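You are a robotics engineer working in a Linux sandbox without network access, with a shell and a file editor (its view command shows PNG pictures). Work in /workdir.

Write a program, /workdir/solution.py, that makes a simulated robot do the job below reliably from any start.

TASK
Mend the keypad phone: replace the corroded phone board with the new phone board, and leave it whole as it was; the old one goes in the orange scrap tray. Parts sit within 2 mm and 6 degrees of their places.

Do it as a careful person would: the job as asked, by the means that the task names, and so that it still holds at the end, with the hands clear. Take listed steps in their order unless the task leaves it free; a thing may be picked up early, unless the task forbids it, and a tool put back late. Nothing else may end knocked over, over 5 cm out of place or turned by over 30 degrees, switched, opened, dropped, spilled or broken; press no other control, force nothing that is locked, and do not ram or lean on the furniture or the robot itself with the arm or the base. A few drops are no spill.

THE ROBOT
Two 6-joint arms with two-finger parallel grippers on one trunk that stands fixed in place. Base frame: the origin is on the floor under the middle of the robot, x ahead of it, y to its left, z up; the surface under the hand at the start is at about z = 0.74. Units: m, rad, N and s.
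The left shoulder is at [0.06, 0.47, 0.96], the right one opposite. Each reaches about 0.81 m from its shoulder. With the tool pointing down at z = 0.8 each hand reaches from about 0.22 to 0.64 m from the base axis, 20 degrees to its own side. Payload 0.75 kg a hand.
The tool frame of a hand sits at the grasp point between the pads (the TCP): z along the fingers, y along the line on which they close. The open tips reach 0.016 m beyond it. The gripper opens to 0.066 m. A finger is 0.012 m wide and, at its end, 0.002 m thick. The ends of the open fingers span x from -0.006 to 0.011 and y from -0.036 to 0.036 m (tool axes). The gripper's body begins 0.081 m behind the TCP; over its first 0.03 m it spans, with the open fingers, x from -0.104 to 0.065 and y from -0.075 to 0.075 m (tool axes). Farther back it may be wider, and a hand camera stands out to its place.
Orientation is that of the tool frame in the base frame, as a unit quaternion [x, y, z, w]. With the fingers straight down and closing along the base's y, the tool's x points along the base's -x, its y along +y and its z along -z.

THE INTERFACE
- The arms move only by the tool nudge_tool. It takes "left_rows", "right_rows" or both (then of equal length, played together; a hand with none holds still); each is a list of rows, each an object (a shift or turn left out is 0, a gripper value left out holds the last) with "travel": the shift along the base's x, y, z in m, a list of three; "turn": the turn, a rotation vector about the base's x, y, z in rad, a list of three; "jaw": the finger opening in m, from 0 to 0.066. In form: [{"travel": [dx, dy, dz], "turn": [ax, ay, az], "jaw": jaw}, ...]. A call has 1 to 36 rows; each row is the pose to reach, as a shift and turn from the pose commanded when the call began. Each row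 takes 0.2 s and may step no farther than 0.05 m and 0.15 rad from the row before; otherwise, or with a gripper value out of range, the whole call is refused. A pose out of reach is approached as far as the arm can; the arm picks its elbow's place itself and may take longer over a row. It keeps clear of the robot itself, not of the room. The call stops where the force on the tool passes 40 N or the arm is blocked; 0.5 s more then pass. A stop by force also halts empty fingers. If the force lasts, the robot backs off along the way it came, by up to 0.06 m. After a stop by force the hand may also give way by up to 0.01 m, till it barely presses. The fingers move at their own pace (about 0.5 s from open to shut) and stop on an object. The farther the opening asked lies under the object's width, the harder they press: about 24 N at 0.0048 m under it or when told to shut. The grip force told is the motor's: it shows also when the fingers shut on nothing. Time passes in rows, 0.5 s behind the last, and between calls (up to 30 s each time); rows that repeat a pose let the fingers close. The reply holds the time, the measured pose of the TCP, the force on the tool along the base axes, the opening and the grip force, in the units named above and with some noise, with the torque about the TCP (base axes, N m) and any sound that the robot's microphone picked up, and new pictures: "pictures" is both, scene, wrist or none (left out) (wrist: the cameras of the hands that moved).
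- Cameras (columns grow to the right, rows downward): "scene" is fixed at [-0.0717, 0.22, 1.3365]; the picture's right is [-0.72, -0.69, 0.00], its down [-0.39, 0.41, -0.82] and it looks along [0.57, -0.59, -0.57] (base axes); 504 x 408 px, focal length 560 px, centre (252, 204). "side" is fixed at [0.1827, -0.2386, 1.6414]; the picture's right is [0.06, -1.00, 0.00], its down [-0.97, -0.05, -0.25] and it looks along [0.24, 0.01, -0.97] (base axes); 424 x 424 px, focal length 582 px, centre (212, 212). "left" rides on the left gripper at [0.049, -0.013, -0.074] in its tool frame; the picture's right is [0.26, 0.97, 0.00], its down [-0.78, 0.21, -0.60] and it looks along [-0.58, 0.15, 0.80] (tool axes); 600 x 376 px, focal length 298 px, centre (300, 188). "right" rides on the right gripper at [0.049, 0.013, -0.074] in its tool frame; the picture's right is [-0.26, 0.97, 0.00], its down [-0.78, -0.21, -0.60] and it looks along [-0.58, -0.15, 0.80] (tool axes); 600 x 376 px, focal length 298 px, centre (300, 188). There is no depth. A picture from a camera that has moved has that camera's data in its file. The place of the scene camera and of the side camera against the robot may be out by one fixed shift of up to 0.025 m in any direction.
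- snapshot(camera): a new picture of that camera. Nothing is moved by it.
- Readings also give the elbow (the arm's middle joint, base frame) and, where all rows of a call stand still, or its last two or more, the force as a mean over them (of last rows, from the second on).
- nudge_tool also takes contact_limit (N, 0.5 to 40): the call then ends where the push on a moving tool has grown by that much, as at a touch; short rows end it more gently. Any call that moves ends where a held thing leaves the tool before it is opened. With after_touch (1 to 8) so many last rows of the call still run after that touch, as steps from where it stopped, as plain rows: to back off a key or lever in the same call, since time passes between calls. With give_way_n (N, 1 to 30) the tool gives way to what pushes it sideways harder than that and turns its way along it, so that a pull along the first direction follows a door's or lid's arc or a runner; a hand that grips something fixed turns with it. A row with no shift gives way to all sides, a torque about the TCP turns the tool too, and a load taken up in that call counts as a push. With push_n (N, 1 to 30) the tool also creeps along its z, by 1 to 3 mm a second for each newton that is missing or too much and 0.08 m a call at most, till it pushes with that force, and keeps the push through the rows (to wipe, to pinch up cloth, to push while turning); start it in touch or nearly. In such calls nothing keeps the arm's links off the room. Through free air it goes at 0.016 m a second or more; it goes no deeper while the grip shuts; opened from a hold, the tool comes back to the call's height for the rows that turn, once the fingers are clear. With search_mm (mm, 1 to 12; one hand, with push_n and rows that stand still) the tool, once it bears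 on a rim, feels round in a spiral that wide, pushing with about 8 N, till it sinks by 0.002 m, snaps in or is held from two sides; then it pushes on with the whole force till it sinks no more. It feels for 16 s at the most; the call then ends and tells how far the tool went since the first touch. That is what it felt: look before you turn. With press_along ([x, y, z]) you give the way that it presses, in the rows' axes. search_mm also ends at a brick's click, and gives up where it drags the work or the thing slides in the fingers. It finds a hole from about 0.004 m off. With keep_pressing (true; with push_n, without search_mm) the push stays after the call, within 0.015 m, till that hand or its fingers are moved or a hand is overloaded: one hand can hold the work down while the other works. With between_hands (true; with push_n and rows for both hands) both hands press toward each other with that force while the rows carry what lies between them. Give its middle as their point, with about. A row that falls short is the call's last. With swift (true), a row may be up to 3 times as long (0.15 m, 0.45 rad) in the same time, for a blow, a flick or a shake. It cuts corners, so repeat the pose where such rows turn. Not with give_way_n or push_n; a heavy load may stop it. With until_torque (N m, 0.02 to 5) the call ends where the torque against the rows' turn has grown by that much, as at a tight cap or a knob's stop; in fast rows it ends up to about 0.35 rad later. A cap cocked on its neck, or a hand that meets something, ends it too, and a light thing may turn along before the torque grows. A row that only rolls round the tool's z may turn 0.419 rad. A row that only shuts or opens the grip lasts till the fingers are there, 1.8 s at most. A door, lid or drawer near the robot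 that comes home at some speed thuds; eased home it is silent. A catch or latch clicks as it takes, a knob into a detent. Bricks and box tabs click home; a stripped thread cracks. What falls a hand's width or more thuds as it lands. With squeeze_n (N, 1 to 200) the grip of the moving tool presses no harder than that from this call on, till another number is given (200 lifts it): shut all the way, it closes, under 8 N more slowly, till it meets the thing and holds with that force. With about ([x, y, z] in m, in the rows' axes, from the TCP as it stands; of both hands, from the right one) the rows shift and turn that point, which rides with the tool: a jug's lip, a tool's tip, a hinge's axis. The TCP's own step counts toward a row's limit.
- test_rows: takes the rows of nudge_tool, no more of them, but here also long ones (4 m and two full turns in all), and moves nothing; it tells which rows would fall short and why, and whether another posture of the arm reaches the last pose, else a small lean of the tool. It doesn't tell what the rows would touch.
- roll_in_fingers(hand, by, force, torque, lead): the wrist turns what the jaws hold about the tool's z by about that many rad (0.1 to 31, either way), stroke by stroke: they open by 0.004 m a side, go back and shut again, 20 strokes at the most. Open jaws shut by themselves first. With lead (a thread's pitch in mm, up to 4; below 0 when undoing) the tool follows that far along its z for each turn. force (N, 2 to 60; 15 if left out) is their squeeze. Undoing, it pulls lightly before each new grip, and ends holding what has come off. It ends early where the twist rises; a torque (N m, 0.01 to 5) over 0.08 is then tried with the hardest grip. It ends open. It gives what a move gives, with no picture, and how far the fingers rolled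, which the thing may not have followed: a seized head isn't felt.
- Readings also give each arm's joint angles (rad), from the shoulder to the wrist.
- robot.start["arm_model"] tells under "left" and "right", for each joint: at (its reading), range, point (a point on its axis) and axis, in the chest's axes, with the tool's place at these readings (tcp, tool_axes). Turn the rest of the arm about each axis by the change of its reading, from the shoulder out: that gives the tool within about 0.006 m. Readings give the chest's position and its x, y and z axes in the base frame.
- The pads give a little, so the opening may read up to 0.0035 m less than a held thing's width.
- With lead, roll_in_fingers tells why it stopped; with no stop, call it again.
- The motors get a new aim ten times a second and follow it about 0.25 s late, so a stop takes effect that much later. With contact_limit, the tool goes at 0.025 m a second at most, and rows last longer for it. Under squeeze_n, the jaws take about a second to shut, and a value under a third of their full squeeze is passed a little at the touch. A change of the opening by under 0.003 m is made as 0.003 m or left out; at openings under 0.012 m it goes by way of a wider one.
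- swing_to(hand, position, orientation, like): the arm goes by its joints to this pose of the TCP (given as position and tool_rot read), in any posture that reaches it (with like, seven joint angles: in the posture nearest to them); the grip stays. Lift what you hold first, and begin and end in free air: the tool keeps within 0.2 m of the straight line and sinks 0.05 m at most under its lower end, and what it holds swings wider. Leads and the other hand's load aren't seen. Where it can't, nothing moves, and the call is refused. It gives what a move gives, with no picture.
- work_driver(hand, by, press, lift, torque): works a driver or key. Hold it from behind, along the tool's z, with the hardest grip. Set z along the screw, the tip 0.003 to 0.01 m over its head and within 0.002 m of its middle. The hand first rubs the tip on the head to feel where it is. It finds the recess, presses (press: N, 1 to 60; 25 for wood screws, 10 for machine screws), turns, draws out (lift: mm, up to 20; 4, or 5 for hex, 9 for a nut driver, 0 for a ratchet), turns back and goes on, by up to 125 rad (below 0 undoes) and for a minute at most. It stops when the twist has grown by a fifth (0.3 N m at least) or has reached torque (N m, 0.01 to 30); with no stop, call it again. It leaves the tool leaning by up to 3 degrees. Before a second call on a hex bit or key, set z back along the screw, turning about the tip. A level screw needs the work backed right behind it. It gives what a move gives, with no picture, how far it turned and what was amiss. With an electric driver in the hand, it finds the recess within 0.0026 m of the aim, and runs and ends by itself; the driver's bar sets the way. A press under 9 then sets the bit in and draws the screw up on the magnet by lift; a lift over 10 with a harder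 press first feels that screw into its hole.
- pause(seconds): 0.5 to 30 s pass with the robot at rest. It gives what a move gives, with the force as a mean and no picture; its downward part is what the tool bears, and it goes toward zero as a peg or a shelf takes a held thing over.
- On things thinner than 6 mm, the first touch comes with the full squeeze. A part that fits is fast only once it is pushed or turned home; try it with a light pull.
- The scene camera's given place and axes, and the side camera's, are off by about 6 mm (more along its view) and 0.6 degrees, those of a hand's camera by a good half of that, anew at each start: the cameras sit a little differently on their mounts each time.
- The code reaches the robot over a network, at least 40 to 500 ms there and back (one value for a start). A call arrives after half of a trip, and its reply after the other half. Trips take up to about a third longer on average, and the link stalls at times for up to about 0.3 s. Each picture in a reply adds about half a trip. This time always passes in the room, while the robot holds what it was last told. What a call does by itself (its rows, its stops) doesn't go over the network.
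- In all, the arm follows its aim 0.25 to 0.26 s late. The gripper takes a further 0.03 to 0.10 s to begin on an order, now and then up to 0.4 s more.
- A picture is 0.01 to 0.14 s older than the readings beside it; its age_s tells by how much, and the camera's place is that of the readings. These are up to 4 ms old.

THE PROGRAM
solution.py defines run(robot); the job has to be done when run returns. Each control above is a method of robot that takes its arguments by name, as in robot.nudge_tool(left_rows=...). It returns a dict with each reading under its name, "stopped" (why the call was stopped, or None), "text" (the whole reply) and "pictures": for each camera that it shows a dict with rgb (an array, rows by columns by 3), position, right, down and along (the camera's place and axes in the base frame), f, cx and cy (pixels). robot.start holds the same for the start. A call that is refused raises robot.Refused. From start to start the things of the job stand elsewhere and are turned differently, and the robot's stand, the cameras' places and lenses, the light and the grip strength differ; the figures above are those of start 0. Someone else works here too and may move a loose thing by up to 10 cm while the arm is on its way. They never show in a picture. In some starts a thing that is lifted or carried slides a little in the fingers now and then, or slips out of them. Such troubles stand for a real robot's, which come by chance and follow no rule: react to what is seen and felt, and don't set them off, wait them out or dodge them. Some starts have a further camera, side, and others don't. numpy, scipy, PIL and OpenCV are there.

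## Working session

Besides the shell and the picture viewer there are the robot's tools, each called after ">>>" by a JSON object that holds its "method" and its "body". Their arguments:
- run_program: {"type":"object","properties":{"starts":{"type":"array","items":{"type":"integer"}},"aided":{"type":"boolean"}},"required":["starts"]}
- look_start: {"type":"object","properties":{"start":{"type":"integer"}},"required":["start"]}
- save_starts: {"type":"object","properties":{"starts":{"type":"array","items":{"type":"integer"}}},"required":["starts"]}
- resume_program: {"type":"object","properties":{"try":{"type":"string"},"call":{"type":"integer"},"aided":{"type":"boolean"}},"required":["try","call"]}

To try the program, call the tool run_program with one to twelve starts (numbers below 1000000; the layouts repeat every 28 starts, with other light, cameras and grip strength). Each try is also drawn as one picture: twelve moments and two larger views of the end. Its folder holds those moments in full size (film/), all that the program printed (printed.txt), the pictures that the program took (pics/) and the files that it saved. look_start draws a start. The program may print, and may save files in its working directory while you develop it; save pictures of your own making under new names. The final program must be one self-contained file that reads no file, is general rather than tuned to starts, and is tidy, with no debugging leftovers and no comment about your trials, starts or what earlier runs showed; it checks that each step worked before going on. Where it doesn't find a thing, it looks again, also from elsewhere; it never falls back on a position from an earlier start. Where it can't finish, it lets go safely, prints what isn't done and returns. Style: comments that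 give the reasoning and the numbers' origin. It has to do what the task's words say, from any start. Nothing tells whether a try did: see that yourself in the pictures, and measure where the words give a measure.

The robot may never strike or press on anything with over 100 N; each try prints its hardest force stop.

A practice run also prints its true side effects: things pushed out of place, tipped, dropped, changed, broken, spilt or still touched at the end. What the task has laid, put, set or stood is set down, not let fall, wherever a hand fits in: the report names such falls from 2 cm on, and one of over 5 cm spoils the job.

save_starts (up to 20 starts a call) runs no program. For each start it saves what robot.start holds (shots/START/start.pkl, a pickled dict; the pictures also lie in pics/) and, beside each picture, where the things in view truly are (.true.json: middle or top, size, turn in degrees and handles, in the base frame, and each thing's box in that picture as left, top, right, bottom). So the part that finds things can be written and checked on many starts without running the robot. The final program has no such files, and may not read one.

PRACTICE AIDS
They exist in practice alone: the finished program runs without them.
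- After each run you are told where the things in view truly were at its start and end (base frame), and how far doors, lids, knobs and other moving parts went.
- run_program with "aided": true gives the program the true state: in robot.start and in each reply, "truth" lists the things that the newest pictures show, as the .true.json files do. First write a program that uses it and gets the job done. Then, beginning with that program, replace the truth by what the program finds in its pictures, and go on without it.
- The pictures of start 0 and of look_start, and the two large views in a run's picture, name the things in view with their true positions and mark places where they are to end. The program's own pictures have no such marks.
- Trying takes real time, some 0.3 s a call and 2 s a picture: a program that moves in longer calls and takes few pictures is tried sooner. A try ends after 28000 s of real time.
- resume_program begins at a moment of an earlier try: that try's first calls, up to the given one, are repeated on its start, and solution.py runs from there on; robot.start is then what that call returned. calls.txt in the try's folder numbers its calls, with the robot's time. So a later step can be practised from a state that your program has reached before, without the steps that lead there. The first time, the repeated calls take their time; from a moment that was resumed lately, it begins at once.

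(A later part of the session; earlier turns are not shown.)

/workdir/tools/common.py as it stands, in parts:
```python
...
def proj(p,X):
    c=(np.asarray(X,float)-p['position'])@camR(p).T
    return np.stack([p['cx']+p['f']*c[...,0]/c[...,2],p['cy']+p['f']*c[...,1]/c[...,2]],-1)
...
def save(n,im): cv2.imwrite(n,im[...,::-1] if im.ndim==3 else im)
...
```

View /workdir/view/a.png

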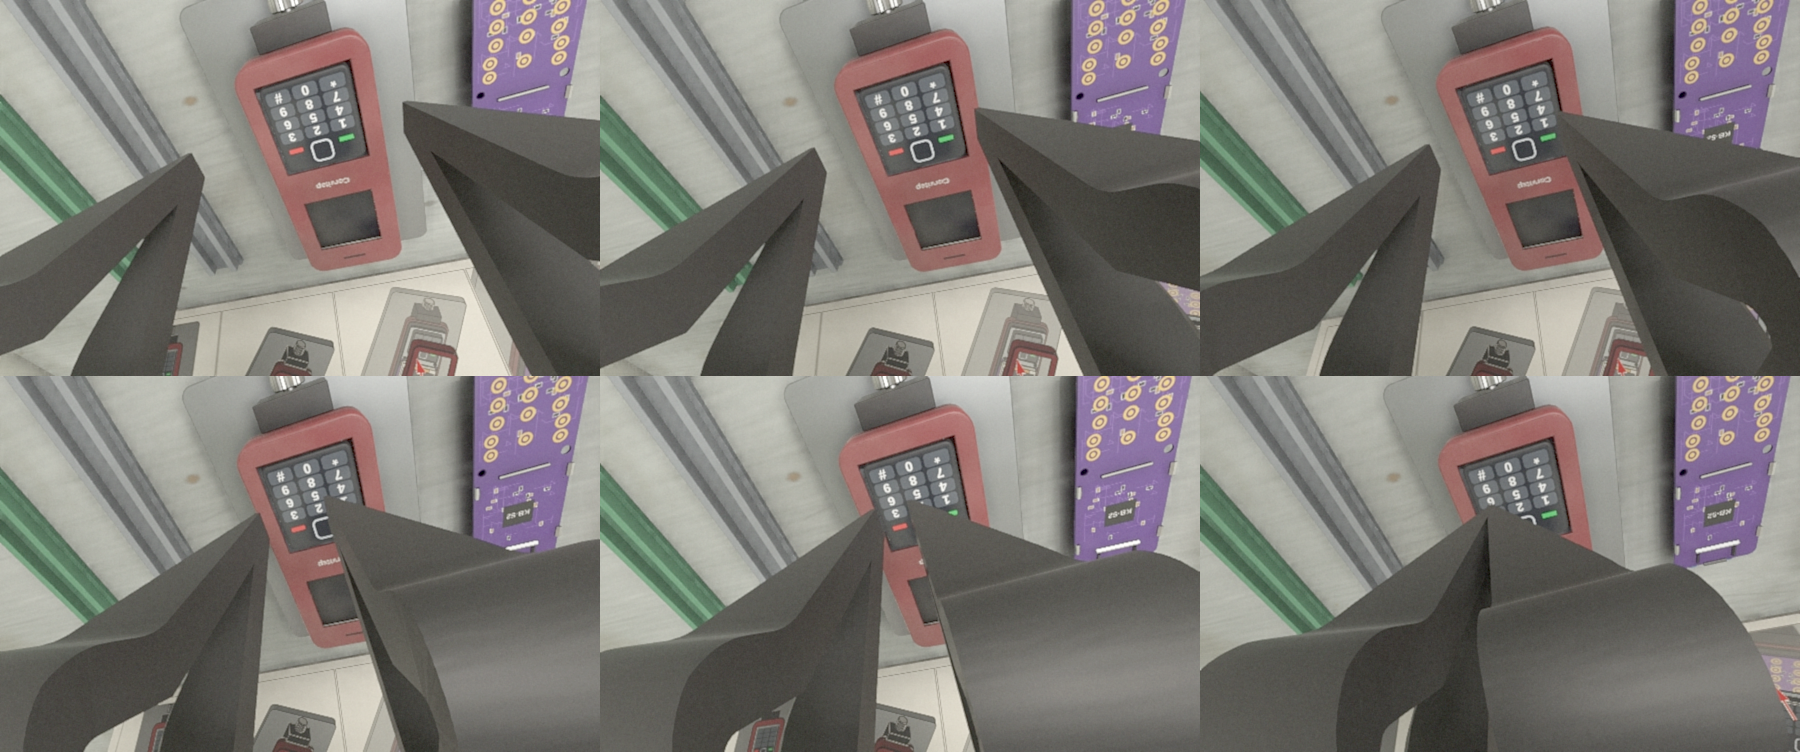

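View /workdir/view/b.png

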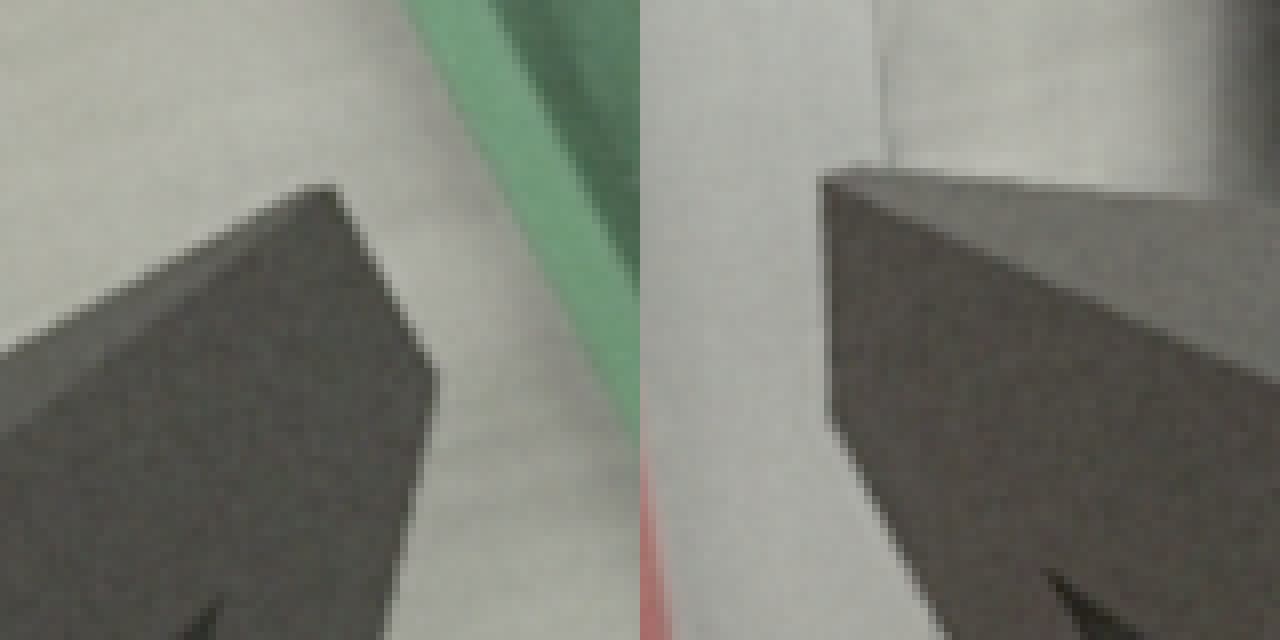

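```bash
cd /workdir; mkdir -p src; cat > src/geom.py <<'E'
import math

import cv2
import numpy as np
from scipy import ndimage
from scipy.spatial.transform import Rotation

MM = 0.001
DEG = math.pi / 180


# ---------------------------------------------------------------- frames
# A pose is a 4 x 4 matrix. "a_b" is frame b as seen from frame a.

def pose(shift=(0, 0, 0), turn=(0, 0, 0)):
    """The pose with this origin and this rotation vector."""
    out = np.eye(4)
    out[:3, :3] = Rotation.from_rotvec(turn).as_matrix()
    out[:3, 3] = shift
    return out


def at_mm(x=0.0, y=0.0, z=0.0, yaw=0.0):
    return pose((x * MM, y * MM, z * MM), (0, 0, yaw))


def inv(a_b):
    out = np.eye(4)
    out[:3, :3] = a_b[:3, :3].T
    out[:3, 3] = -a_b[:3, :3].T @ a_b[:3, 3]
    return out


def carry(a_b, points):
    return np.asarray(points) @ a_b[:3, :3].T + a_b[:3, 3]


def turn_of(a_b):
    return Rotation.from_matrix(a_b[:3, :3]).as_rotvec()


def yaw_of(a_b):
    return math.atan2(a_b[1, 0], a_b[0, 0])


def six(a_b):
    return np.r_[a_b[:3, 3], turn_of(a_b)]


def spread(xy, z, tilt, yaw):
    """Standard deviations of a pose in its own axes, from mm and degrees."""
    return np.array([xy * MM, xy * MM, z * MM, tilt * DEG, tilt * DEG, yaw * DEG])


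# ---------------------------------------------------------------- edge models
# Colour weights: the weighted sum of r, g, b is higher inside an outline than
# outside. Differences of channels ignore shadows and glare on grey things.
RED = (1.0, -0.5, -0.5)
PURPLE = (0.3, -1.0, 0.7)
GOLD = (0.6, 0.4, -1.0)
GREEN = (-0.6, 1.0, -0.4)
BLUE = (-1.0, 0.2, 0.8)
ORANGE = (1.0, 0.0, -1.0)
LIGHT = (1 / 3, 1 / 3, 1 / 3)
DARK = (-1 / 3, -1 / 3, -1 / 3)

# An edge model is an array with a row for each sample point: place (3),
# outward normal (3), depth of the wall under the edge, colour weights (3).
PLACE, NORMAL, WALL, COLOUR = slice(0, 3), slice(3, 6), 6, slice(7, 10)
ONLY_FAR = -1.0  # as a wall depth: use the edge only where its wall is hidden


def edge_rows(points, normals, z, colour, wall):
    n = len(points)
    return np.c_[np.asarray(points) * MM, np.full(n, z * MM), normals, np.zeros(n),
                 np.full(n, wall * MM), np.tile(colour, (n, 1))]


def line(a, b, z, colour, wall=0.0, step=1.5):
    """A level edge from a to b (mm), with the coloured side on its left."""
    a, b = np.array(a, float), np.array(b, float)
    length = np.linalg.norm(b - a)
    n = max(2, round(length / step))
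    points = a + np.outer((np.arange(n) + 0.5) / n, b - a)
    normal = np.array([b[1] - a[1], a[0] - b[0]]) / length
    return edge_rows(points, np.tile(normal, (n, 1)), z, colour, wall)


def box(x0, x1, y0, y1, z, colour, wall=0.0, corner=0.7, step=1.5, sides="NRFL", hole=False):
    """The straight sides (Near, Right, Far, Left) of a rectangle or of a hole."""
    c = corner
    ends = {"N": ((x0, y1 - c), (x0, y0 + c)), "R": ((x0 + c, y0), (x1 - c, y0)),
            "F": ((x1, y0 + c), (x1, y1 - c)), "L": ((x1 - c, y1), (x0 + c, y1))}
    order = -1 if hole else 1
    return np.vstack([line(*ends[s][::order], z, colour, wall, step) for s in sides])


def ring(x, y, radius, z, colour, wall=0.0, count=10, hole=False):
    angle = np.arange(count) * 2 * math.pi / count
    out = np.c_[np.cos(angle), np.sin(angle)]
    return edge_rows((x, y) + radius * out, -out if hole else out, z, colour, wall)


def moved(edges, a_b):
    out = edges.copy()
    out[:, PLACE] = carry(a_b, edges[:, PLACE])
    out[:, NORMAL] = edges[:, NORMAL] @ a_b[:3, :3].T
    return out


# ---------------------------------------------------------------- pictures

class View:
    """One picture, the camera's pose as it is read, and what is hidden in it."""

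    def __init__(self, picture):
        self.rgb = np.asarray(picture["rgb"], np.float32)
        self.f = picture["f"]
        self.centre = np.array([picture["cx"], picture["cy"]])
        axes = np.array([picture["right"], picture["down"], picture["along"]]).T
        self.read = pose(picture["position"], Rotation.from_matrix(axes).as_rotvec())
        self.hidden = np.zeros(self.rgb.shape[:2], np.uint8)

    def project(self, points):
        return self.centre + self.f * points[..., :2] / np.maximum(points[..., 2:], 1e-3)

    def sample(self, pixels, image=None):
        """Values at these places; the middle of the first pixel is (0.5, 0.5)."""
        grid = (pixels - 0.5).astype(np.float32)
        return cv2.remap(self.rgb if image is None else image, grid[..., 0], grid[..., 1],
                         cv2.INTER_LINEAR, borderMode=cv2.BORDER_REPLICATE)

    def shows(self, pixels, hidden):
        rows, columns = hidden.shape
        u, v = np.floor(pixels).astype(int).T
        inside = (u >= 3) & (u < columns - 3) & (v >= 3) & (v < rows - 3)
        return inside & (hidden[v.clip(0, rows - 1), u.clip(0, columns - 1)] == 0)

    def outline(self, points, margin=3):
        """Mask of the convex hull of points that are given in the camera's frame."""
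        mask = np.zeros_like(self.hidden)
        pixels = np.round(self.project(points).clip(-4000, 4000)).astype(np.int32)
        hull = cv2.convexHull(pixels)
        cv2.fillConvexPoly(mask, hull, 1)
        if margin:
            cv2.polylines(mask, [hull], True, 1, 2 * margin)
        return mask

    def find_edges(self, edges, cam_thing, reach, hidden):
        """Seek each visible model point along its normal, within reach pixels.

        Gives the indices of the visible points, their places, their normals in
        the picture, the found places along these normals and the contrasts.
        """
        place = edges[:, PLACE].copy()
        eye = inv(cam_thing)[:3, 3]
        sight = eye - place
        facing = np.sum(sight * edges[:, NORMAL], 1) / np.linalg.norm(sight, axis=1)
        # A wall that faces the camera carries the colour down to its foot.
        place[:, 2] -= np.where(facing > 0, np.maximum(edges[:, WALL], 0), 0)
        usable = (edges[:, WALL] >= 0) | (facing < 0.03)
        in_cam = carry(cam_thing, place)
        pixel = self.project(in_cam)
        index = np.flatnonzero(usable & (in_cam[:, 2] > 0.02) & self.shows(pixel, hidden))
        place, pixel, normal3 = place[index], pixel[index], edges[index, NORMAL]
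        if len(index) == 0:
            return index, place, pixel, np.zeros(0), np.zeros(0)
        run = np.cross((0, 0, 1), normal3)
        tangent = self.project(carry(cam_thing, place + 1e-4 * run)) - pixel
        tangent /= np.linalg.norm(tangent, axis=1, keepdims=True)
        normal = tangent[:, ::-1] * (1, -1)
        outward = self.project(carry(cam_thing, place + 1e-4 * normal3)) - pixel
        normal *= np.sign(np.sum(normal * outward, 1, keepdims=True))
        steps = np.arange(-reach - 3, reach + 3.01, 0.5)
        lines = pixel[:, None] + steps[:, None] * normal[:, None]
        rgb = sum(self.sample(lines + k * tangent[:, None]) for k in (-1, 0, 1)) / 3
        signal = np.einsum("nsc,nc->ns", rgb, edges[index, COLOUR])
        # The fall of the signal per pixel, smoothed over about the lens's blur.
        fall = -2 * ndimage.gaussian_filter1d(signal, 1.4, axis=1, order=1, mode="nearest")
        peak = (fall[:, 1:-1] >= fall[:, :-2]) & (fall[:, 1:-1] > fall[:, 2:])
        near = np.exp(-0.5 * (steps[1:-1] / (0.7 * reach)) ** 2) * (abs(steps[1:-1]) <= reach)
        merit = np.sqrt(fall[:, 1:-1].clip(0)) * peak * near
        best = merit.argmax(1) + 1
        rows = np.arange(len(index))
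        before, top, after = (fall[rows, best + k] for k in (-1, 0, 1))
        bend = np.minimum(before - 2 * top + after, -1e-6)
        offset = steps[best] + 0.25 * ((before - after) / bend).clip(-1, 1)
        contrast = np.where(merit.max(1) > 0, top, 0)
        return index, place, normal, np.sum(normal * pixel, 1) + offset, contrast

    def fit(self, edges, guess, doubt, reaches=(8, 5, 3, 2, 2), hidden=None, start=None):
        """Fit a model's pose in the camera's frame; guess and doubt are the prior."""
        hidden = self.hidden if hidden is None else self.hidden | hidden
        cam_thing = (guess if start is None else start).copy()
        prior = np.diag(1 / doubt ** 2)
        for reach in reaches:
            index, place, normal, found, contrast = self.find_edges(edges, cam_thing, reach, hidden)
            if len(index) < 8:
                return Fit(cam_thing, 0, len(index), doubt)
            # Grain gives falls of up to about 1.5 grey levels per pixel.
            trust = ((contrast - 1.5) / 4).clip(0, 1)
            for scale in np.geomspace(reach, max(0.5, reach / 5), 4):
                in_cam = carry(cam_thing, place)
                miss = found - np.sum(normal * self.project(in_cam), 1)
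                push = self.f / in_cam[:, 2:] * np.c_[
                    normal, -np.sum(normal * in_cam[:, :2], 1) / in_cam[:, 2]]
                push = push @ cam_thing[:3, :3]
                jacobian = np.c_[push, np.cross(place, push)]
                # Neighbouring points err alike, so each counts as good to 1 pixel.
                weight = trust / (1 + (miss / scale) ** 2) ** 2
                information = jacobian.T @ (weight[:, None] * jacobian) + prior
                pull = jacobian.T @ (weight * miss) - prior @ six(inv(guess) @ cam_thing)
                step = np.linalg.solve(information, pull)
                cam_thing = cam_thing @ pose(step[:3], step[3:])
        hits = int(np.sum((abs(miss) < 1.0) & (trust > 0.3)))
        return Fit(cam_thing, hits, len(index), np.sqrt(np.diag(np.linalg.inv(information))))


class Fit:
    """A fitted pose, how many of the visible model points agree, and its doubt."""

    def __init__(self, cam_thing, hits, visible, doubt):
        self.pose, self.hits, self.doubt = cam_thing, hits, doubt
        self.share = hits / max(visible, 1)
E
cat > tools/vis.py <<'E'
import sys;sys.path[:0]=['/workdir/src','/workdir/tools']
from geom import *
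from common import Kin,save,pickle,json,Rot
np.set_printoptions(suppress=True,linewidth=200,precision=2)
def rect(v,T,z,x0,x1,y0,y1,res=0.2,grid=0,gamma=1.0,hidden=False):
    "ortho picture in thing frame (mm), x up, y left"
    xs=x1-(np.arange(round((x1-x0)/res))+.5)*res;ys=y1-(np.arange(round((y1-y0)/res))+.5)*res
    X=np.stack(list(np.meshgrid(xs,ys,indexing='ij'))+[np.full((len(xs),len(ys)),z)],-1)*MM
    uv=(v.project(carry(T,X))-.5).astype(np.float32)
    im=cv2.remap(v.rgb,uv[...,0],uv[...,1],cv2.INTER_CUBIC).clip(0,255)
    if gamma!=1: im=255*(im/255)**gamma
    im=im.astype(np.uint8)
    if grid: ticks(im,x0,x1,y0,y1,res,grid)
    return im
def ticks(im,x0,x1,y0,y1,res,grid):
    for x in np.arange(math.ceil(x0/grid)*grid,x1,grid):
        r=int((x1-x)/res);cv2.putText(im,'%g'%x,(0,r+4),0,0.38,(255,255,0),1)
        for y in np.arange(math.ceil(y0/grid)*grid,y1,grid):
            c=int((y1-y)/res);im[max(r-1,0):r+1,max(c-1,0):c+1]=(0,255,255)
    for y in np.arange(math.ceil(y0/grid)*grid,y1,grid):
        cv2.putText(im,'%g'%y,(int((y1-y)/res)-8,10),0,0.38,(255,255,0),1)
def overlay(v,items,s=2,gamma=0.8,crop=None):
    im=cv2.resize((255*(v.rgb/255)**gamma).astype(np.uint8),None,fx=s,fy=s,interpolation=cv2.INTER_CUBIC)
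    cs,_=cv2.findContours(cv2.resize(v.hidden,None,fx=s,fy=s,interpolation=0),0,1);cv2.drawContours(im,cs,-1,(0,0,255),1)
    for it in items:
        e,T=it[:2];hid=v.hidden if len(it)<3 or it[2] is None else v.hidden|it[2]
        idx,pl,n,f,c=v.find_edges(e,T,2,hid)
        if len(idx)==0: continue
        px=v.project(carry(T,pl));m=f-np.sum(n*px,1)
        for p,mm,cc in zip(px,m,c):
            cv2.circle(im,(int(p[0]*s),int(p[1]*s)),1,(0,255,0) if abs(mm)<1 and cc>2.7 else (255,0,255),-1)
    if crop: im=im[crop[1]*s:crop[3]*s,crop[0]*s:crop[2]*s]
    return im
def tile(ims,cols):
    h=max(i.shape[0] for i in ims);w=max(i.shape[1] for i in ims)
    M=np.zeros((((len(ims)+cols-1)//cols)*h,cols*w,3),np.uint8)
    for k,i in enumerate(ims):
        r,c=divmod(k,cols);M[r*h:r*h+i.shape[0],c*w:c*w+i.shape[1]]=i
    return M
def show6(T):
    s=six(T);return '%s %s'%((s[:3]*1e3).round(2),(s[3:]/DEG).round(2))
def refine(make,par,free,views,poses,iters=6,reach=2.5,sig=2.0,verbose=True,pdoubt=None):
    """bundle adjust: make(par)->edges; poses cam_thing list (modified)."""
    par=dict(par);p0=dict(par)
    for it in range(iters):
        E=make(par);D=[]
        for k in free:
            q=dict(par);q[k]+=1e-3;E2=make(q)
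            if E2.shape!=E.shape: q[k]-=2e-3;E2=2*E-make(q)
            D.append((E2-E)/1e-3)
        n=len(free);H=np.eye(n)/sig**2;g=np.array([p0[k]-par[k] for k in free])/sig**2;st=[];allm=[]
        for v,T in zip(views,poses):
            idx,pl,nr,f,c=v.find_edges(E,T,reach,v.hidden)
            ic=carry(T,pl);m=f-np.sum(nr*v.project(ic),1)
            push=(v.f/ic[:,2:]*np.c_[nr,-np.sum(nr*ic[:,:2],1)/ic[:,2]])@T[:3,:3]
            Jp=np.c_[push,np.cross(pl,push)]
            low=pl[:,2]<E[idx,2]-1e-9
            Jm=np.stack([np.sum(push*d[idx,:3],1)-push[:,2]*low*d[idx,6] for d in D],1) if n else np.zeros((len(idx),0))
            w=((c-1.5)/4).clip(0,1)/(1+(m/(1.5 if it<iters/2 else 0.7))**2)**2
            A=np.linalg.inv(Jp.T@(w[:,None]*Jp)+np.diag(1/(spread(20,20,10,10) if pdoubt is None else pdoubt)**2));B=Jp.T@(w[:,None]*Jm);b=Jp.T@(w*m)
            H+=Jm.T@(w[:,None]*Jm)-B.T@A@B;g+=Jm.T@(w*m)-B.T@A@b;st.append((A,B,b));allm.append(m[(c>3)&(abs(m)<1.5)])
        d=np.linalg.solve(H,g)
        for k,x in zip(free,d):par[k]+=x
        for i,(A,B,b) in enumerate(st):
            s=A@(b-B@d);poses[i]=poses[i]@pose(s[:3],s[3:])
    if verbose:
        sd=np.sqrt(np.diag(np.linalg.inv(H)))
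        print('rms px',np.sqrt(np.mean(np.concatenate(allm)**2)).round(3),' '.join('%s=%.2f(%.2f)'%(k,par[k],s) for k,s in zip(free,sd)))
    return par
E
cat > tools/e1.py <<'E'
from vis import *
L=pickle.load(open('runs/004_start0/log.pkl','rb'))
def make(p):
    return np.vstack([box(-p['hl'],p['hl'],-p['hw'],p['hw'],46.6,RED,ONLY_FAR,corner=9),
      box(p['s0'],p['s1'],-p['sw'],p['sw'],46.6+p['dz'],RED,ONLY_FAR,hole=True,corner=1.5),
      box(p['k0'],p['k1'],-p['kw'],p['kw'],46.6+p['dz'],RED,ONLY_FAR,hole=True,corner=1.5),
      box(p['g0'],p['g1'],p['gy0'],p['gy1'],p['kz'],GREEN,step=.8,corner=.5),
      box(p['g0'],p['g1'],-p['gy1'],-p['gy0'],p['kz'],RED,step=.8,corner=.5),
      ])
par=dict(hl=59.5,hw=26,s0=7.5,s1=41,sw=16.2,k0=-52,k1=-11,kw=18.5,dz=0,g0=-23.5,g1=-21,gy0=8,gy1=14,kz=46.8)
V=[View(L[i]['pictures']['right']) for i in (1,2,3,4,5,6,7,8,21,40)]
P=[]
for v in V:
    G=inv(v.read)@pose((0.448,-0.240,0.74),(0,0,0.03))
    f=v.fit(make(par),G,spread(8,8,3,3),reaches=(20,14,10,6,4,3,2))
    P.append(f.pose);print(f.hits,round(f.share,2),show6(v.read@f.pose))
par=refine(make,par,[k for k in par if k not in('hw',)],V,P,iters=10,reach=4)
for v,T in zip(V,P):print(show6(v.read@T))
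save('view/a.png',tile([overlay(v,[(make(par),T)],1) for v,T in zip(V,P)][:9],3))
pickle.dump(P,open('/tmp/P.pkl','wb'))
E
python3 tools/e1.py
```

```text
249 1.0 [ 446.14 -236.68  746.82] [ 0.87 -0.74  2.32]
252 1.0 [ 445.07 -238.6   746.72] [ 1.04 -1.18  2.34]
234 0.93 [ 446.96 -239.71  745.09] [ 1.57 -1.13  1.93]
262 0.95 [ 447.48 -240.05  743.72] [ 2.64 -1.35  1.63]
162 0.77 [ 446.52 -235.45  746.94] [ 2.71 -1.19  2.15]
196 0.84 [ 447.41 -238.74  744.28] [ 1.3  -0.97  1.83]
209 0.9 [ 445.39 -243.17  746.82] [-0.73 -0.92  2.22]
209 0.9 [ 445.59 -243.83  746.16] [ 0.   -0.83  2.48]
252 1.0 [ 444.79 -238.99  746.81] [ 1.09 -1.07  2.33]
252 1.0 [ 444.76 -238.87  746.68] [ 1.02 -1.06  2.32]
rms px 0.142 hl=59.88(0.09) s0=7.46(0.17) s1=41.00(2.00) sw=16.36(0.05) k0=-51.68(0.12) k1=-10.39(0.13) kw=18.56(0.11) dz=0.86(0.29) g0=-22.95(0.11) g1=-20.76(0.11) gy0=7.89(0.09) gy1=14.03(0.09) kz=47.81(0.23)
[ 445.71 -236.53  746.81] [ 1.12 -0.94  2.3 ]
[ 444.61 -238.66  746.64] [ 1.01 -1.36  2.31]
[ 446.81 -239.89  744.83] [ 1.36 -1.15  1.89]
[ 447.48 -240.83  743.19] [ 1.62 -1.44  1.59]
[ 446.89 -236.88  745.82] [ 1.34 -1.56  2.33]
[ 447.86 -238.71  744.49] [ 0.73 -1.73  2.39]
[ 445.05 -242.86  746.72] [-0.18 -1.    2.22]
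[ 445.79 -242.93  745.64] [ 1.   -1.48  2.1 ]
[ 444.35 -239.04  746.74] [ 1.08 -1.22  2.32]
[ 444.3  -238.89  746.63] [ 1.05 -1.2   2.3 ]
```

View /workdir/view/a.png

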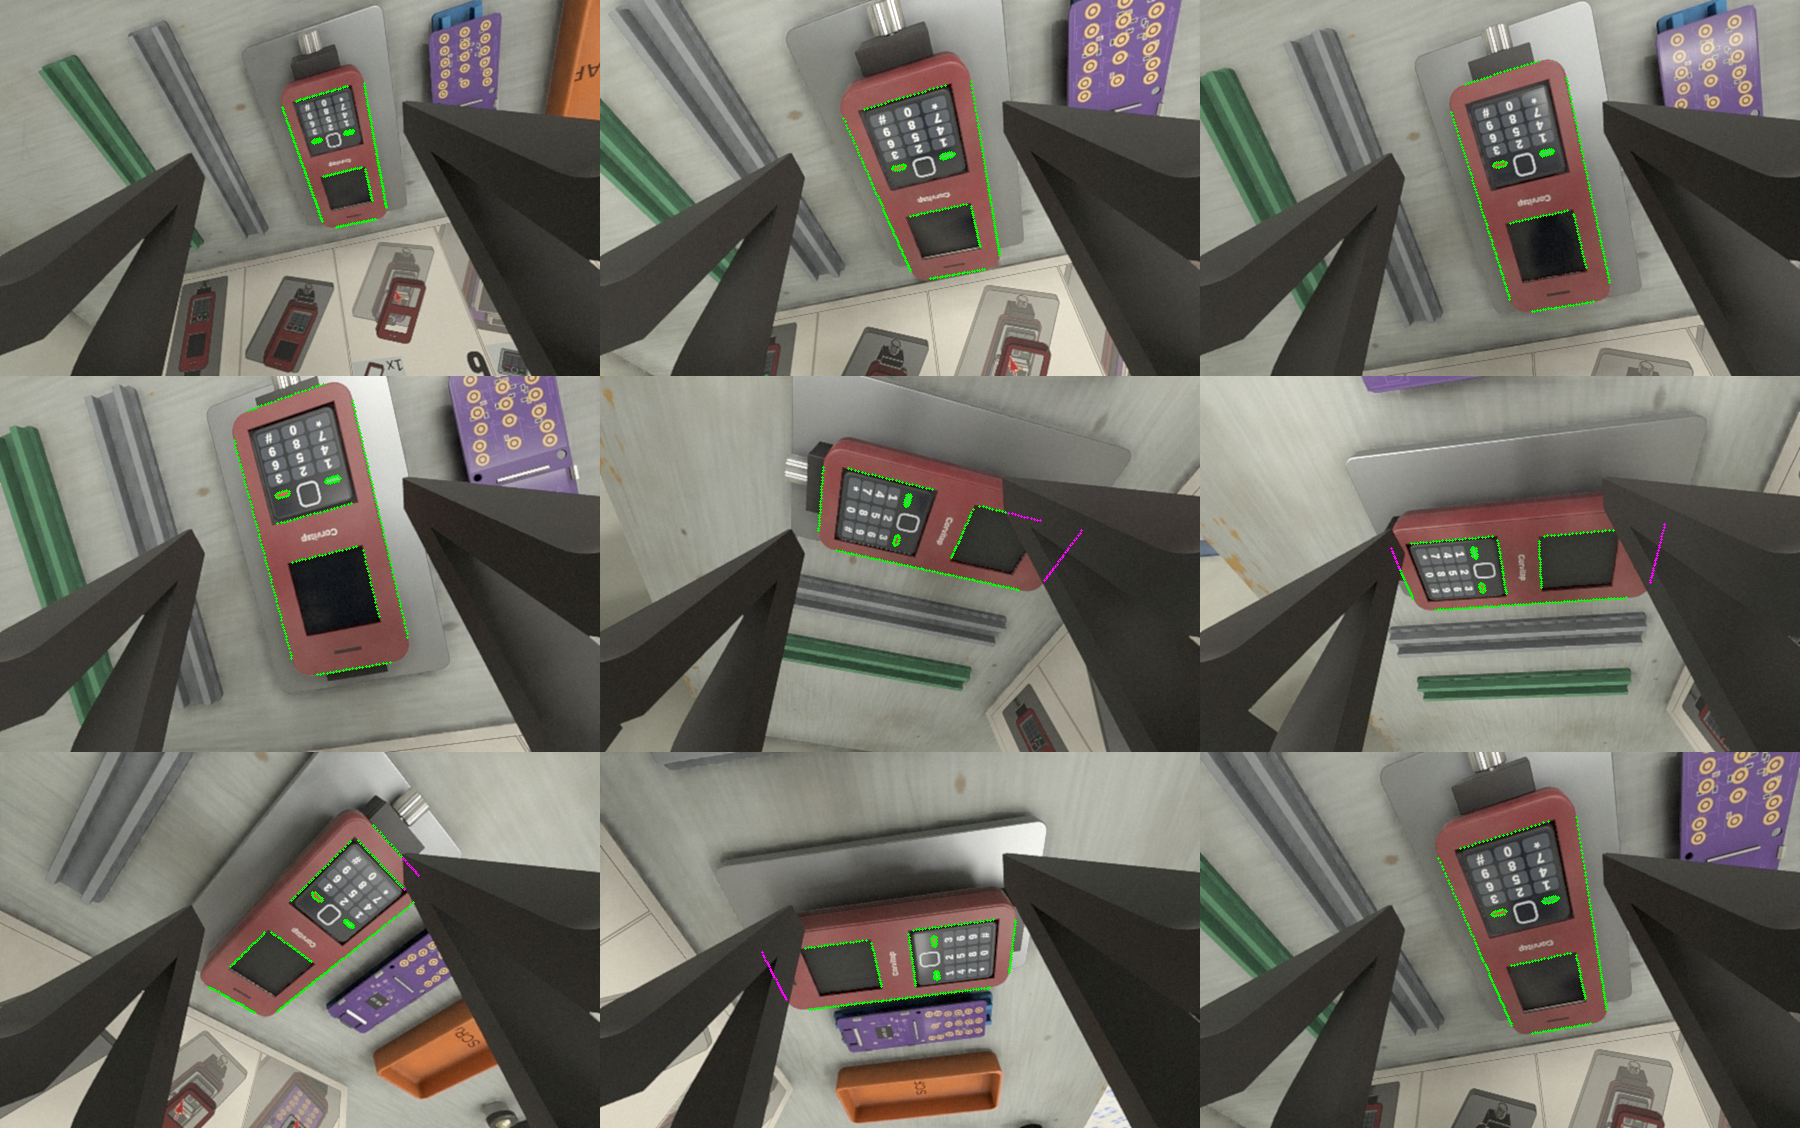

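```bash
cd /workdir; python3 - <<'E'
import re
s=open('src/geom.py').read()
s=s.replace('''# outward normal (3), depth of the wall under the edge, colour weights (3).
PLACE, NORMAL, WALL, COLOUR = slice(0, 3), slice(3, 6), 6, slice(7, 10)''','''# outward normal (3), depth of the wall under the edge, colour weights (3),
# direction of the edge (3).
PLACE, NORMAL, WALL, COLOUR, RUN = slice(0, 3), slice(3, 6), 6, slice(7, 10), slice(10, 13)''')
s=s.replace('''    n = len(points)
    return np.c_[np.asarray(points) * MM, np.full(n, z * MM), normals, np.zeros(n),
                 np.full(n, wall * MM), np.tile(colour, (n, 1))]
''','''    n = len(points)
    normals = np.c_[normals, np.zeros(n)]
    return np.c_[np.asarray(points) * MM, np.full(n, z * MM), normals, np.full(n, wall * MM),
                 np.tile(colour, (n, 1)), np.cross((0, 0, 1), normals)]


def slanted(a, b, outward, colour, count):
    """An edge between two points in space (mm)."""
    a, b = np.array(a, float) * MM, np.array(b, float) * MM
    points = a + np.outer((np.arange(count) + 0.5) / count, b - a)
    rest = np.r_[outward, 0, colour, (b - a) / np.linalg.norm(b - a)]
    return np.c_[points, np.tile(rest, (count, 1))]
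''')
s=s.replace('''    out[:, NORMAL] = edges[:, NORMAL] @ a_b[:3, :3].T
''','''    for columns in (NORMAL, RUN):
        out[:, columns] = edges[:, columns] @ a_b[:3, :3].T
''')
s=s.replace('''        run = np.cross((0, 0, 1), normal3)
        tangent = self.project(carry(cam_thing, place + 1e-4 * run)) - pixel''','''        tangent = self.project(carry(cam_thing, place + 1e-4 * edges[index, RUN])) - pixel''')
open('src/geom.py','w').write(s)
E
cat > tools/e2.py <<'E'
from vis import *
L=pickle.load(open('runs/004_start0/log.pkl','rb'))
TOOL_HAND=pose((0,0,0.016),(0,math.pi,0))
def hand(r,side='right'): return pose(r[side+'_position'],Rot.from_quat(r[side+'_tool_rot']).as_rotvec())@TOOL_HAND
Ms=[]
for s in range(28):
    r=pickle.load(open(f'shots/{s}/start.pkl','rb'));v=View(r['pictures']['right'])
    Ms.append(np.r_[six(inv(hand(r))@v.read)*1000,v.f])
print(np.mean(Ms,0),np.std(Ms,0));print(np.array(Ms)[:6])
Ms=np.array([six(inv(hand(r))@View(r['pictures']['right']).read)*1000 for r in L[1:]]);print(Ms.mean(0),Ms.std(0))
M=pose(Ms.mean(0)[:3]/1e3,Ms.mean(0)[3:]/1e3)
from scipy.optimize import least_squares
v=View(L[66]['pictures']['right'])
# corners read by eye: (width, side, corner, u, v)
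C=[(66,-1,'A',191.8,153.2),(66,-1,'B',204.8,177),(66,1,'A',402.8,102),(66,1,'B',403.8,132)]
for w,s,n,u,vv in C:
    d=M[:3,:3]@np.r_[(np.array([u,vv])-v.centre)/v.f,1];o=M[:3,3]
    print(s,n,(o+d*(0-o[2])/d[2])*1e3)
ims=[]
for i in (66,68,70,71):
    v=View(L[i]['pictures']['right']);ims.append(rect(v,inv(M),0,-25,25,-45,45,0.1,5,0.6))
save('view/a.png',tile(ims,2))
E
python3 tools/e2.py
```

```text
[ -48.66   12.96   90.63 2049.54 1577.68  521.67  298.5 ] [0.75 0.5  0.48 1.31 1.41 1.75 0.  ]
[[ -47.8    12.44   90.7  2049.01 1576.76  520.97  298.5 ]
 [ -48.28   13.74   91.01 2050.07 1576.54  522.84  298.5 ]
 [ -49.     13.36   90.7  2050.18 1577.09  522.14  298.5 ]
 [ -49.2    13.49   90.97 2048.53 1575.93  521.99  298.5 ]
 [ -49.32   12.95   90.59 2051.47 1575.08  521.06  298.5 ]
 [ -48.02   12.45   90.41 2051.3  1576.31  526.99  298.5 ]]Traceback (most recent call last):
  File "/workdir/tools/e2.py", line 10, in <module>
    Ms=np.array([six(inv(hand(r))@View(r['pictures']['right']).read)*1000 for r in L[1:]]);print(Ms.mean(0),Ms.std(0))
                                       ~~~~~~~~~~~~~^^^^^^^^^
KeyError: 'right'
```

View /workdir/view/a.png

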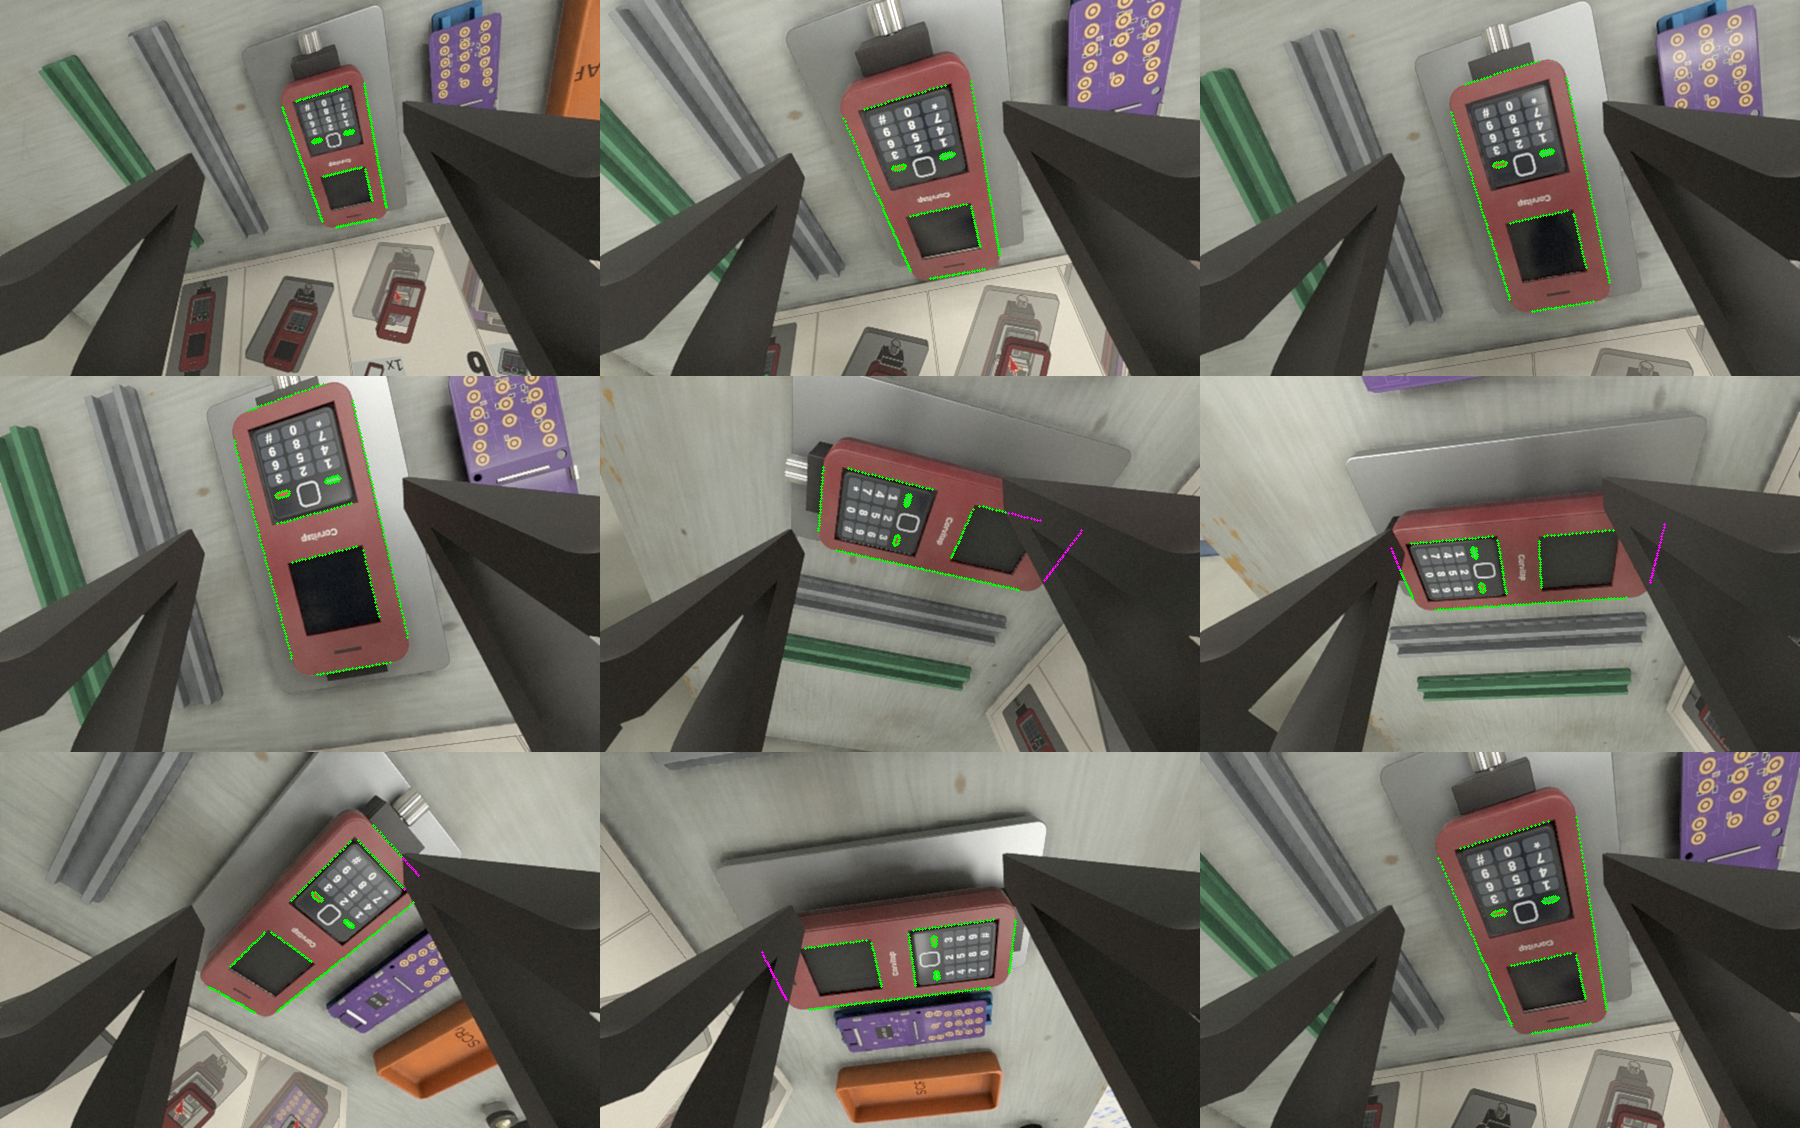

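```bash
cd /workdir; sed -i 's/for r in L\[1:\]\]);print/for r in L[1:] if r["pictures"]]);print/' tools/e2.py; sed -i 's/-25,25,-45,45,0.1,5,0.6/-20,20,-45,45,0.125,5,0.6/' tools/e2.py; python3 tools/e2.py | tail -5
```

```text
[ -48.11   12.6    90.55 2048.87 1577.74  522.98] [0.21 0.21 0.14 0.97 0.98 1.03]
-1 A [ -7.18 -37.11   0.  ]
-1 B [  3.2  -37.15   0.  ]
1 A [-7.05 34.89  0.  ]
1 B [ 3.45 34.64  0.  ]
```

```bash
cd /workdir; cat > tools/e2.py <<'E'
from vis import *
L=pickle.load(open('runs/004_start0/log.pkl','rb'))
M=pose((-.04866,.01296,.0906),(2.0492,1.5777,.5222))
ims=[]
for i in (66,67,68,69,70,71,72):
    v=View(L[i]['pictures']['right'])
    im=cv2.resize((255*(v.rgb[90:200,170:430]/255)**.5).astype(np.uint8),None,fx=3,fy=3,interpolation=cv2.INTER_CUBIC)
    for u in range(170,430,10):
        for w in range(90,200,10): im[(w-90)*3,(u-170)*3]=(0,255,255)
        if u%20==0:cv2.putText(im,str(u),((u-170)*3-10,10),0,.35,(255,255,0))
    for w in range(100,200,10):cv2.putText(im,str(w),(0,(w-90)*3+4),0,.35,(255,255,0))
    ims.append(im)
save('view/a.png',tile([ims[k] for k in (1,3,5,6)],2))
E
python3 tools/e2.py
```

```text
(no output)
```

View /workdir/view/a.png

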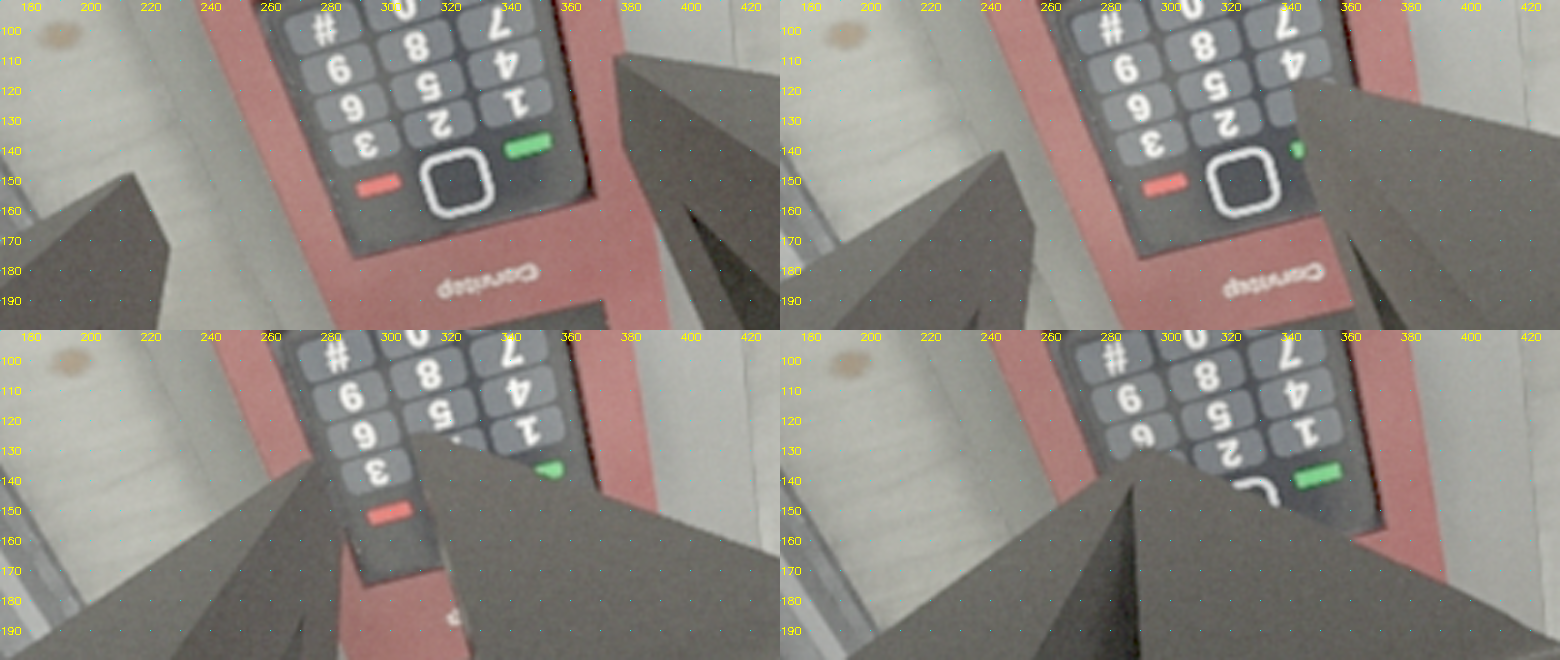

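```bash
cd /workdir; cat > tools/e3.py <<'E'
from vis import *
L=pickle.load(open('runs/004_start0/log.pkl','rb'))
M=pose((-.04866,.01296,.0906),(2.0492,1.5777,.5222))
def fing(p,w=66):
    out=[]
    for s in (1,-1):
        y=s*(w/2+p['y'])
        A=np.array([p['ax'],y,0]);B=np.array([p['bx'],y,0])
        out+=[slanted(A+(1,0,0),B-(1,0,0),(0,-s,-1),DARK,10),
              slanted(B+np.array([p['cx'],s*p['cy'],10])*.1,B+np.array([p['cx'],s*p['cy'],10])*2,(1,0,-.3),DARK,20)]
        D=np.array([p['dx'],y+s*p['dy'],0]);u=np.array([p['ex'],s*p['ey'],10])
        out+=[slanted(D+.1*u,D+2*u,(-1,0,-.3),DARK,20)]
    return np.vstack(out)
par=dict(y=3,ax=-7.1,bx=3.3,cx=2.5,cy=0,dx=-7.1,dy=1.5,ex=-2.5,ey=3.5)
if __name__=='__main__':
    from scipy.optimize import least_squares
    # hand-read silhouette points of start 0: (w,side,edge,u,v)
    def res(x):
        p=dict(par);p.update(zip(['cx','cy','ex','ey','dy'],x));v=View(L[66]['pictures']['right']);r=[]
        T=inv(pose((-.04811,.0126+.0012,.09055),(2.0492,1.5777,.5222)))
        for w,s,e,u,vv in [(66,-1,1,197,210),(66,-1,2,150,177),(66,1,1,418,158),(66,1,2,460,105.5),(50,-1,1,222,200),(50,-1,2,183,163.5),(50,1,1,400,186),(50,1,2,430,115),(30,-1,1,252.5,200),(30,-1,2,192,171),(30,1,1,361,193),(30,1,2,430,135),(10,-1,2,196,184),(10,1,2,430,165),(10,-1,1,282,200)]:
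            E=fing(p,w*1.09-6);k=(0 if s>0 else 50)+(10 if e==1 else 30)
            a,b=v.project(carry(T,E[[k,k+19],:3]));d=(b-a)/np.linalg.norm(b-a);r.append(d[0]*(vv-a[1])-d[1]*(u-a[0]))
        return r
    o=least_squares(res,[2.5,0,-2.5,3.5,1.5]);print(o.x,o.fun)
    par.update(zip(['cx','cy','ex','ey','dy'],o.x))
    V=[];P=[]
    for s in range(28):
        v=View(pickle.load(open(f'shots/{s}/start.pkl','rb'))['pictures']['right'])
        f=v.fit(fing(par),inv(M),spread(4,4,.5,.5),reaches=(25,16,10,6,3,2,2));V.append(v);P.append(f.pose)
        print(s,f.hits,show6(inv(M@f.pose)),(f.doubt[:3]*1e3))
    save('view/a.png',tile([overlay(v,[(fing(par),T)],1,crop=(80,50,520,280)) for v,T in zip(V,P)][:9],3))
E
python3 tools/e3.py
```

```text
[ 2.78  0.66 -2.17  4.24  0.92] [ 0.11 -1.63  0.44  0.05 -0.13  1.32 -0.68  0.2  -1.04  0.39  0.66  0.27  0.4  -0.04  1.1 ]
0 74 [0.36 0.84 1.18] [-0.2  -0.32  0.2 ] [0.15 0.11 0.32]
1 83 [-2.02  0.58  3.69] [-0.01 -0.24 -0.13] [0.15 0.11 0.36]
2 85 [-2.98  0.77  5.56] [ 0.25  0.07 -0.35] [0.14 0.09 0.33]
3 90 [ 0.73 -0.37 10.12] [ 0.01 -0.3  -0.2 ] [0.15 0.1  0.37]
4 95 [-2.22  2.89 12.35] [-0.05 -0.11 -0.25] [0.16 0.1  0.4 ]
5 87 [-5.34  5.96  9.57] [-0.   -0.19 -0.09] [0.16 0.09 0.37]
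6 89 [-3.18  2.35 12.15] [-0.11 -0.19 -0.02] [0.16 0.1  0.42]
7 85 [-1.69 -1.26  5.21] [ 0.08 -0.25 -0.28] [0.14 0.1  0.33]
8 95 [-3.78 -4.82 11.66] [-0.12 -0.12  0.05] [0.14 0.11 0.34]
9 80 [-1.44 -2.08  5.75] [ 0.1  -0.22 -0.23] [0.13 0.1  0.33]
10 85 [-3.14 -1.49 13.76] [ 0.16 -0.12 -0.21] [0.16 0.12 0.35]
11 88 [-0.74  2.14  7.88] [-0.23 -0.09  0.27] [0.15 0.1  0.39]
12 97 [-1.9  -3.1  14.42] [-0.03 -0.18 -0.25] [0.17 0.11 0.43]
13 69 [-0.2   0.76 12.02] [ 0.14 -0.29 -0.17] [0.14 0.12 0.35]
14 95 [-9.73  0.26 14.29] [-0.13 -0.16 -0.13] [0.18 0.11 0.4 ]
15 89 [3.05 3.18 4.5 ] [-0.01 -0.3  -0.  ] [0.13 0.09 0.34]
16 93 [-5.48  1.64 10.17] [-0.15 -0.16 -0.03] [0.16 0.1  0.39]
17 95 [ 1.03  2.11 12.16] [ 0.05 -0.05 -0.33] [0.15 0.1  0.41]
18 89 [-0.89 -1.23  7.56] [ 0.07 -0.11 -0.22] [0.14 0.1  0.35]
19 90 [-2.78 -1.54  8.26] [-0.05 -0.29 -0.1 ] [0.14 0.1  0.36]
20 84 [1.14 0.09 5.8 ] [-0.1  -0.4   0.19] [0.13 0.09 0.34]
21 70 [-0.66  0.41  9.11] [-0.1  -0.15  0.35] [0.17 0.11 0.35]
22 89 [-2.58  1.92  9.06] [ 0.03 -0.13 -0.3 ] [0.15 0.1  0.37]
23 90 [-1.76  0.8  11.45] [-0.11 -0.21 -0.05] [0.14 0.09 0.36]
24 88 [-6.17  1.7   6.95] [ 0.01 -0.05 -0.07] [0.14 0.09 0.32]
25 90 [-5.3  -0.71  8.88] [-0.01 -0.1   0.01] [0.15 0.12 0.35]
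26 98 [-5.79 -1.94 10.18] [-0.08 -0.19 -0.04] [0.16 0.12 0.4 ]
27 93 [ 0.23 -0.91  9.38] [-0.02 -0.26 -0.14] [0.15 0.1  0.38]
```

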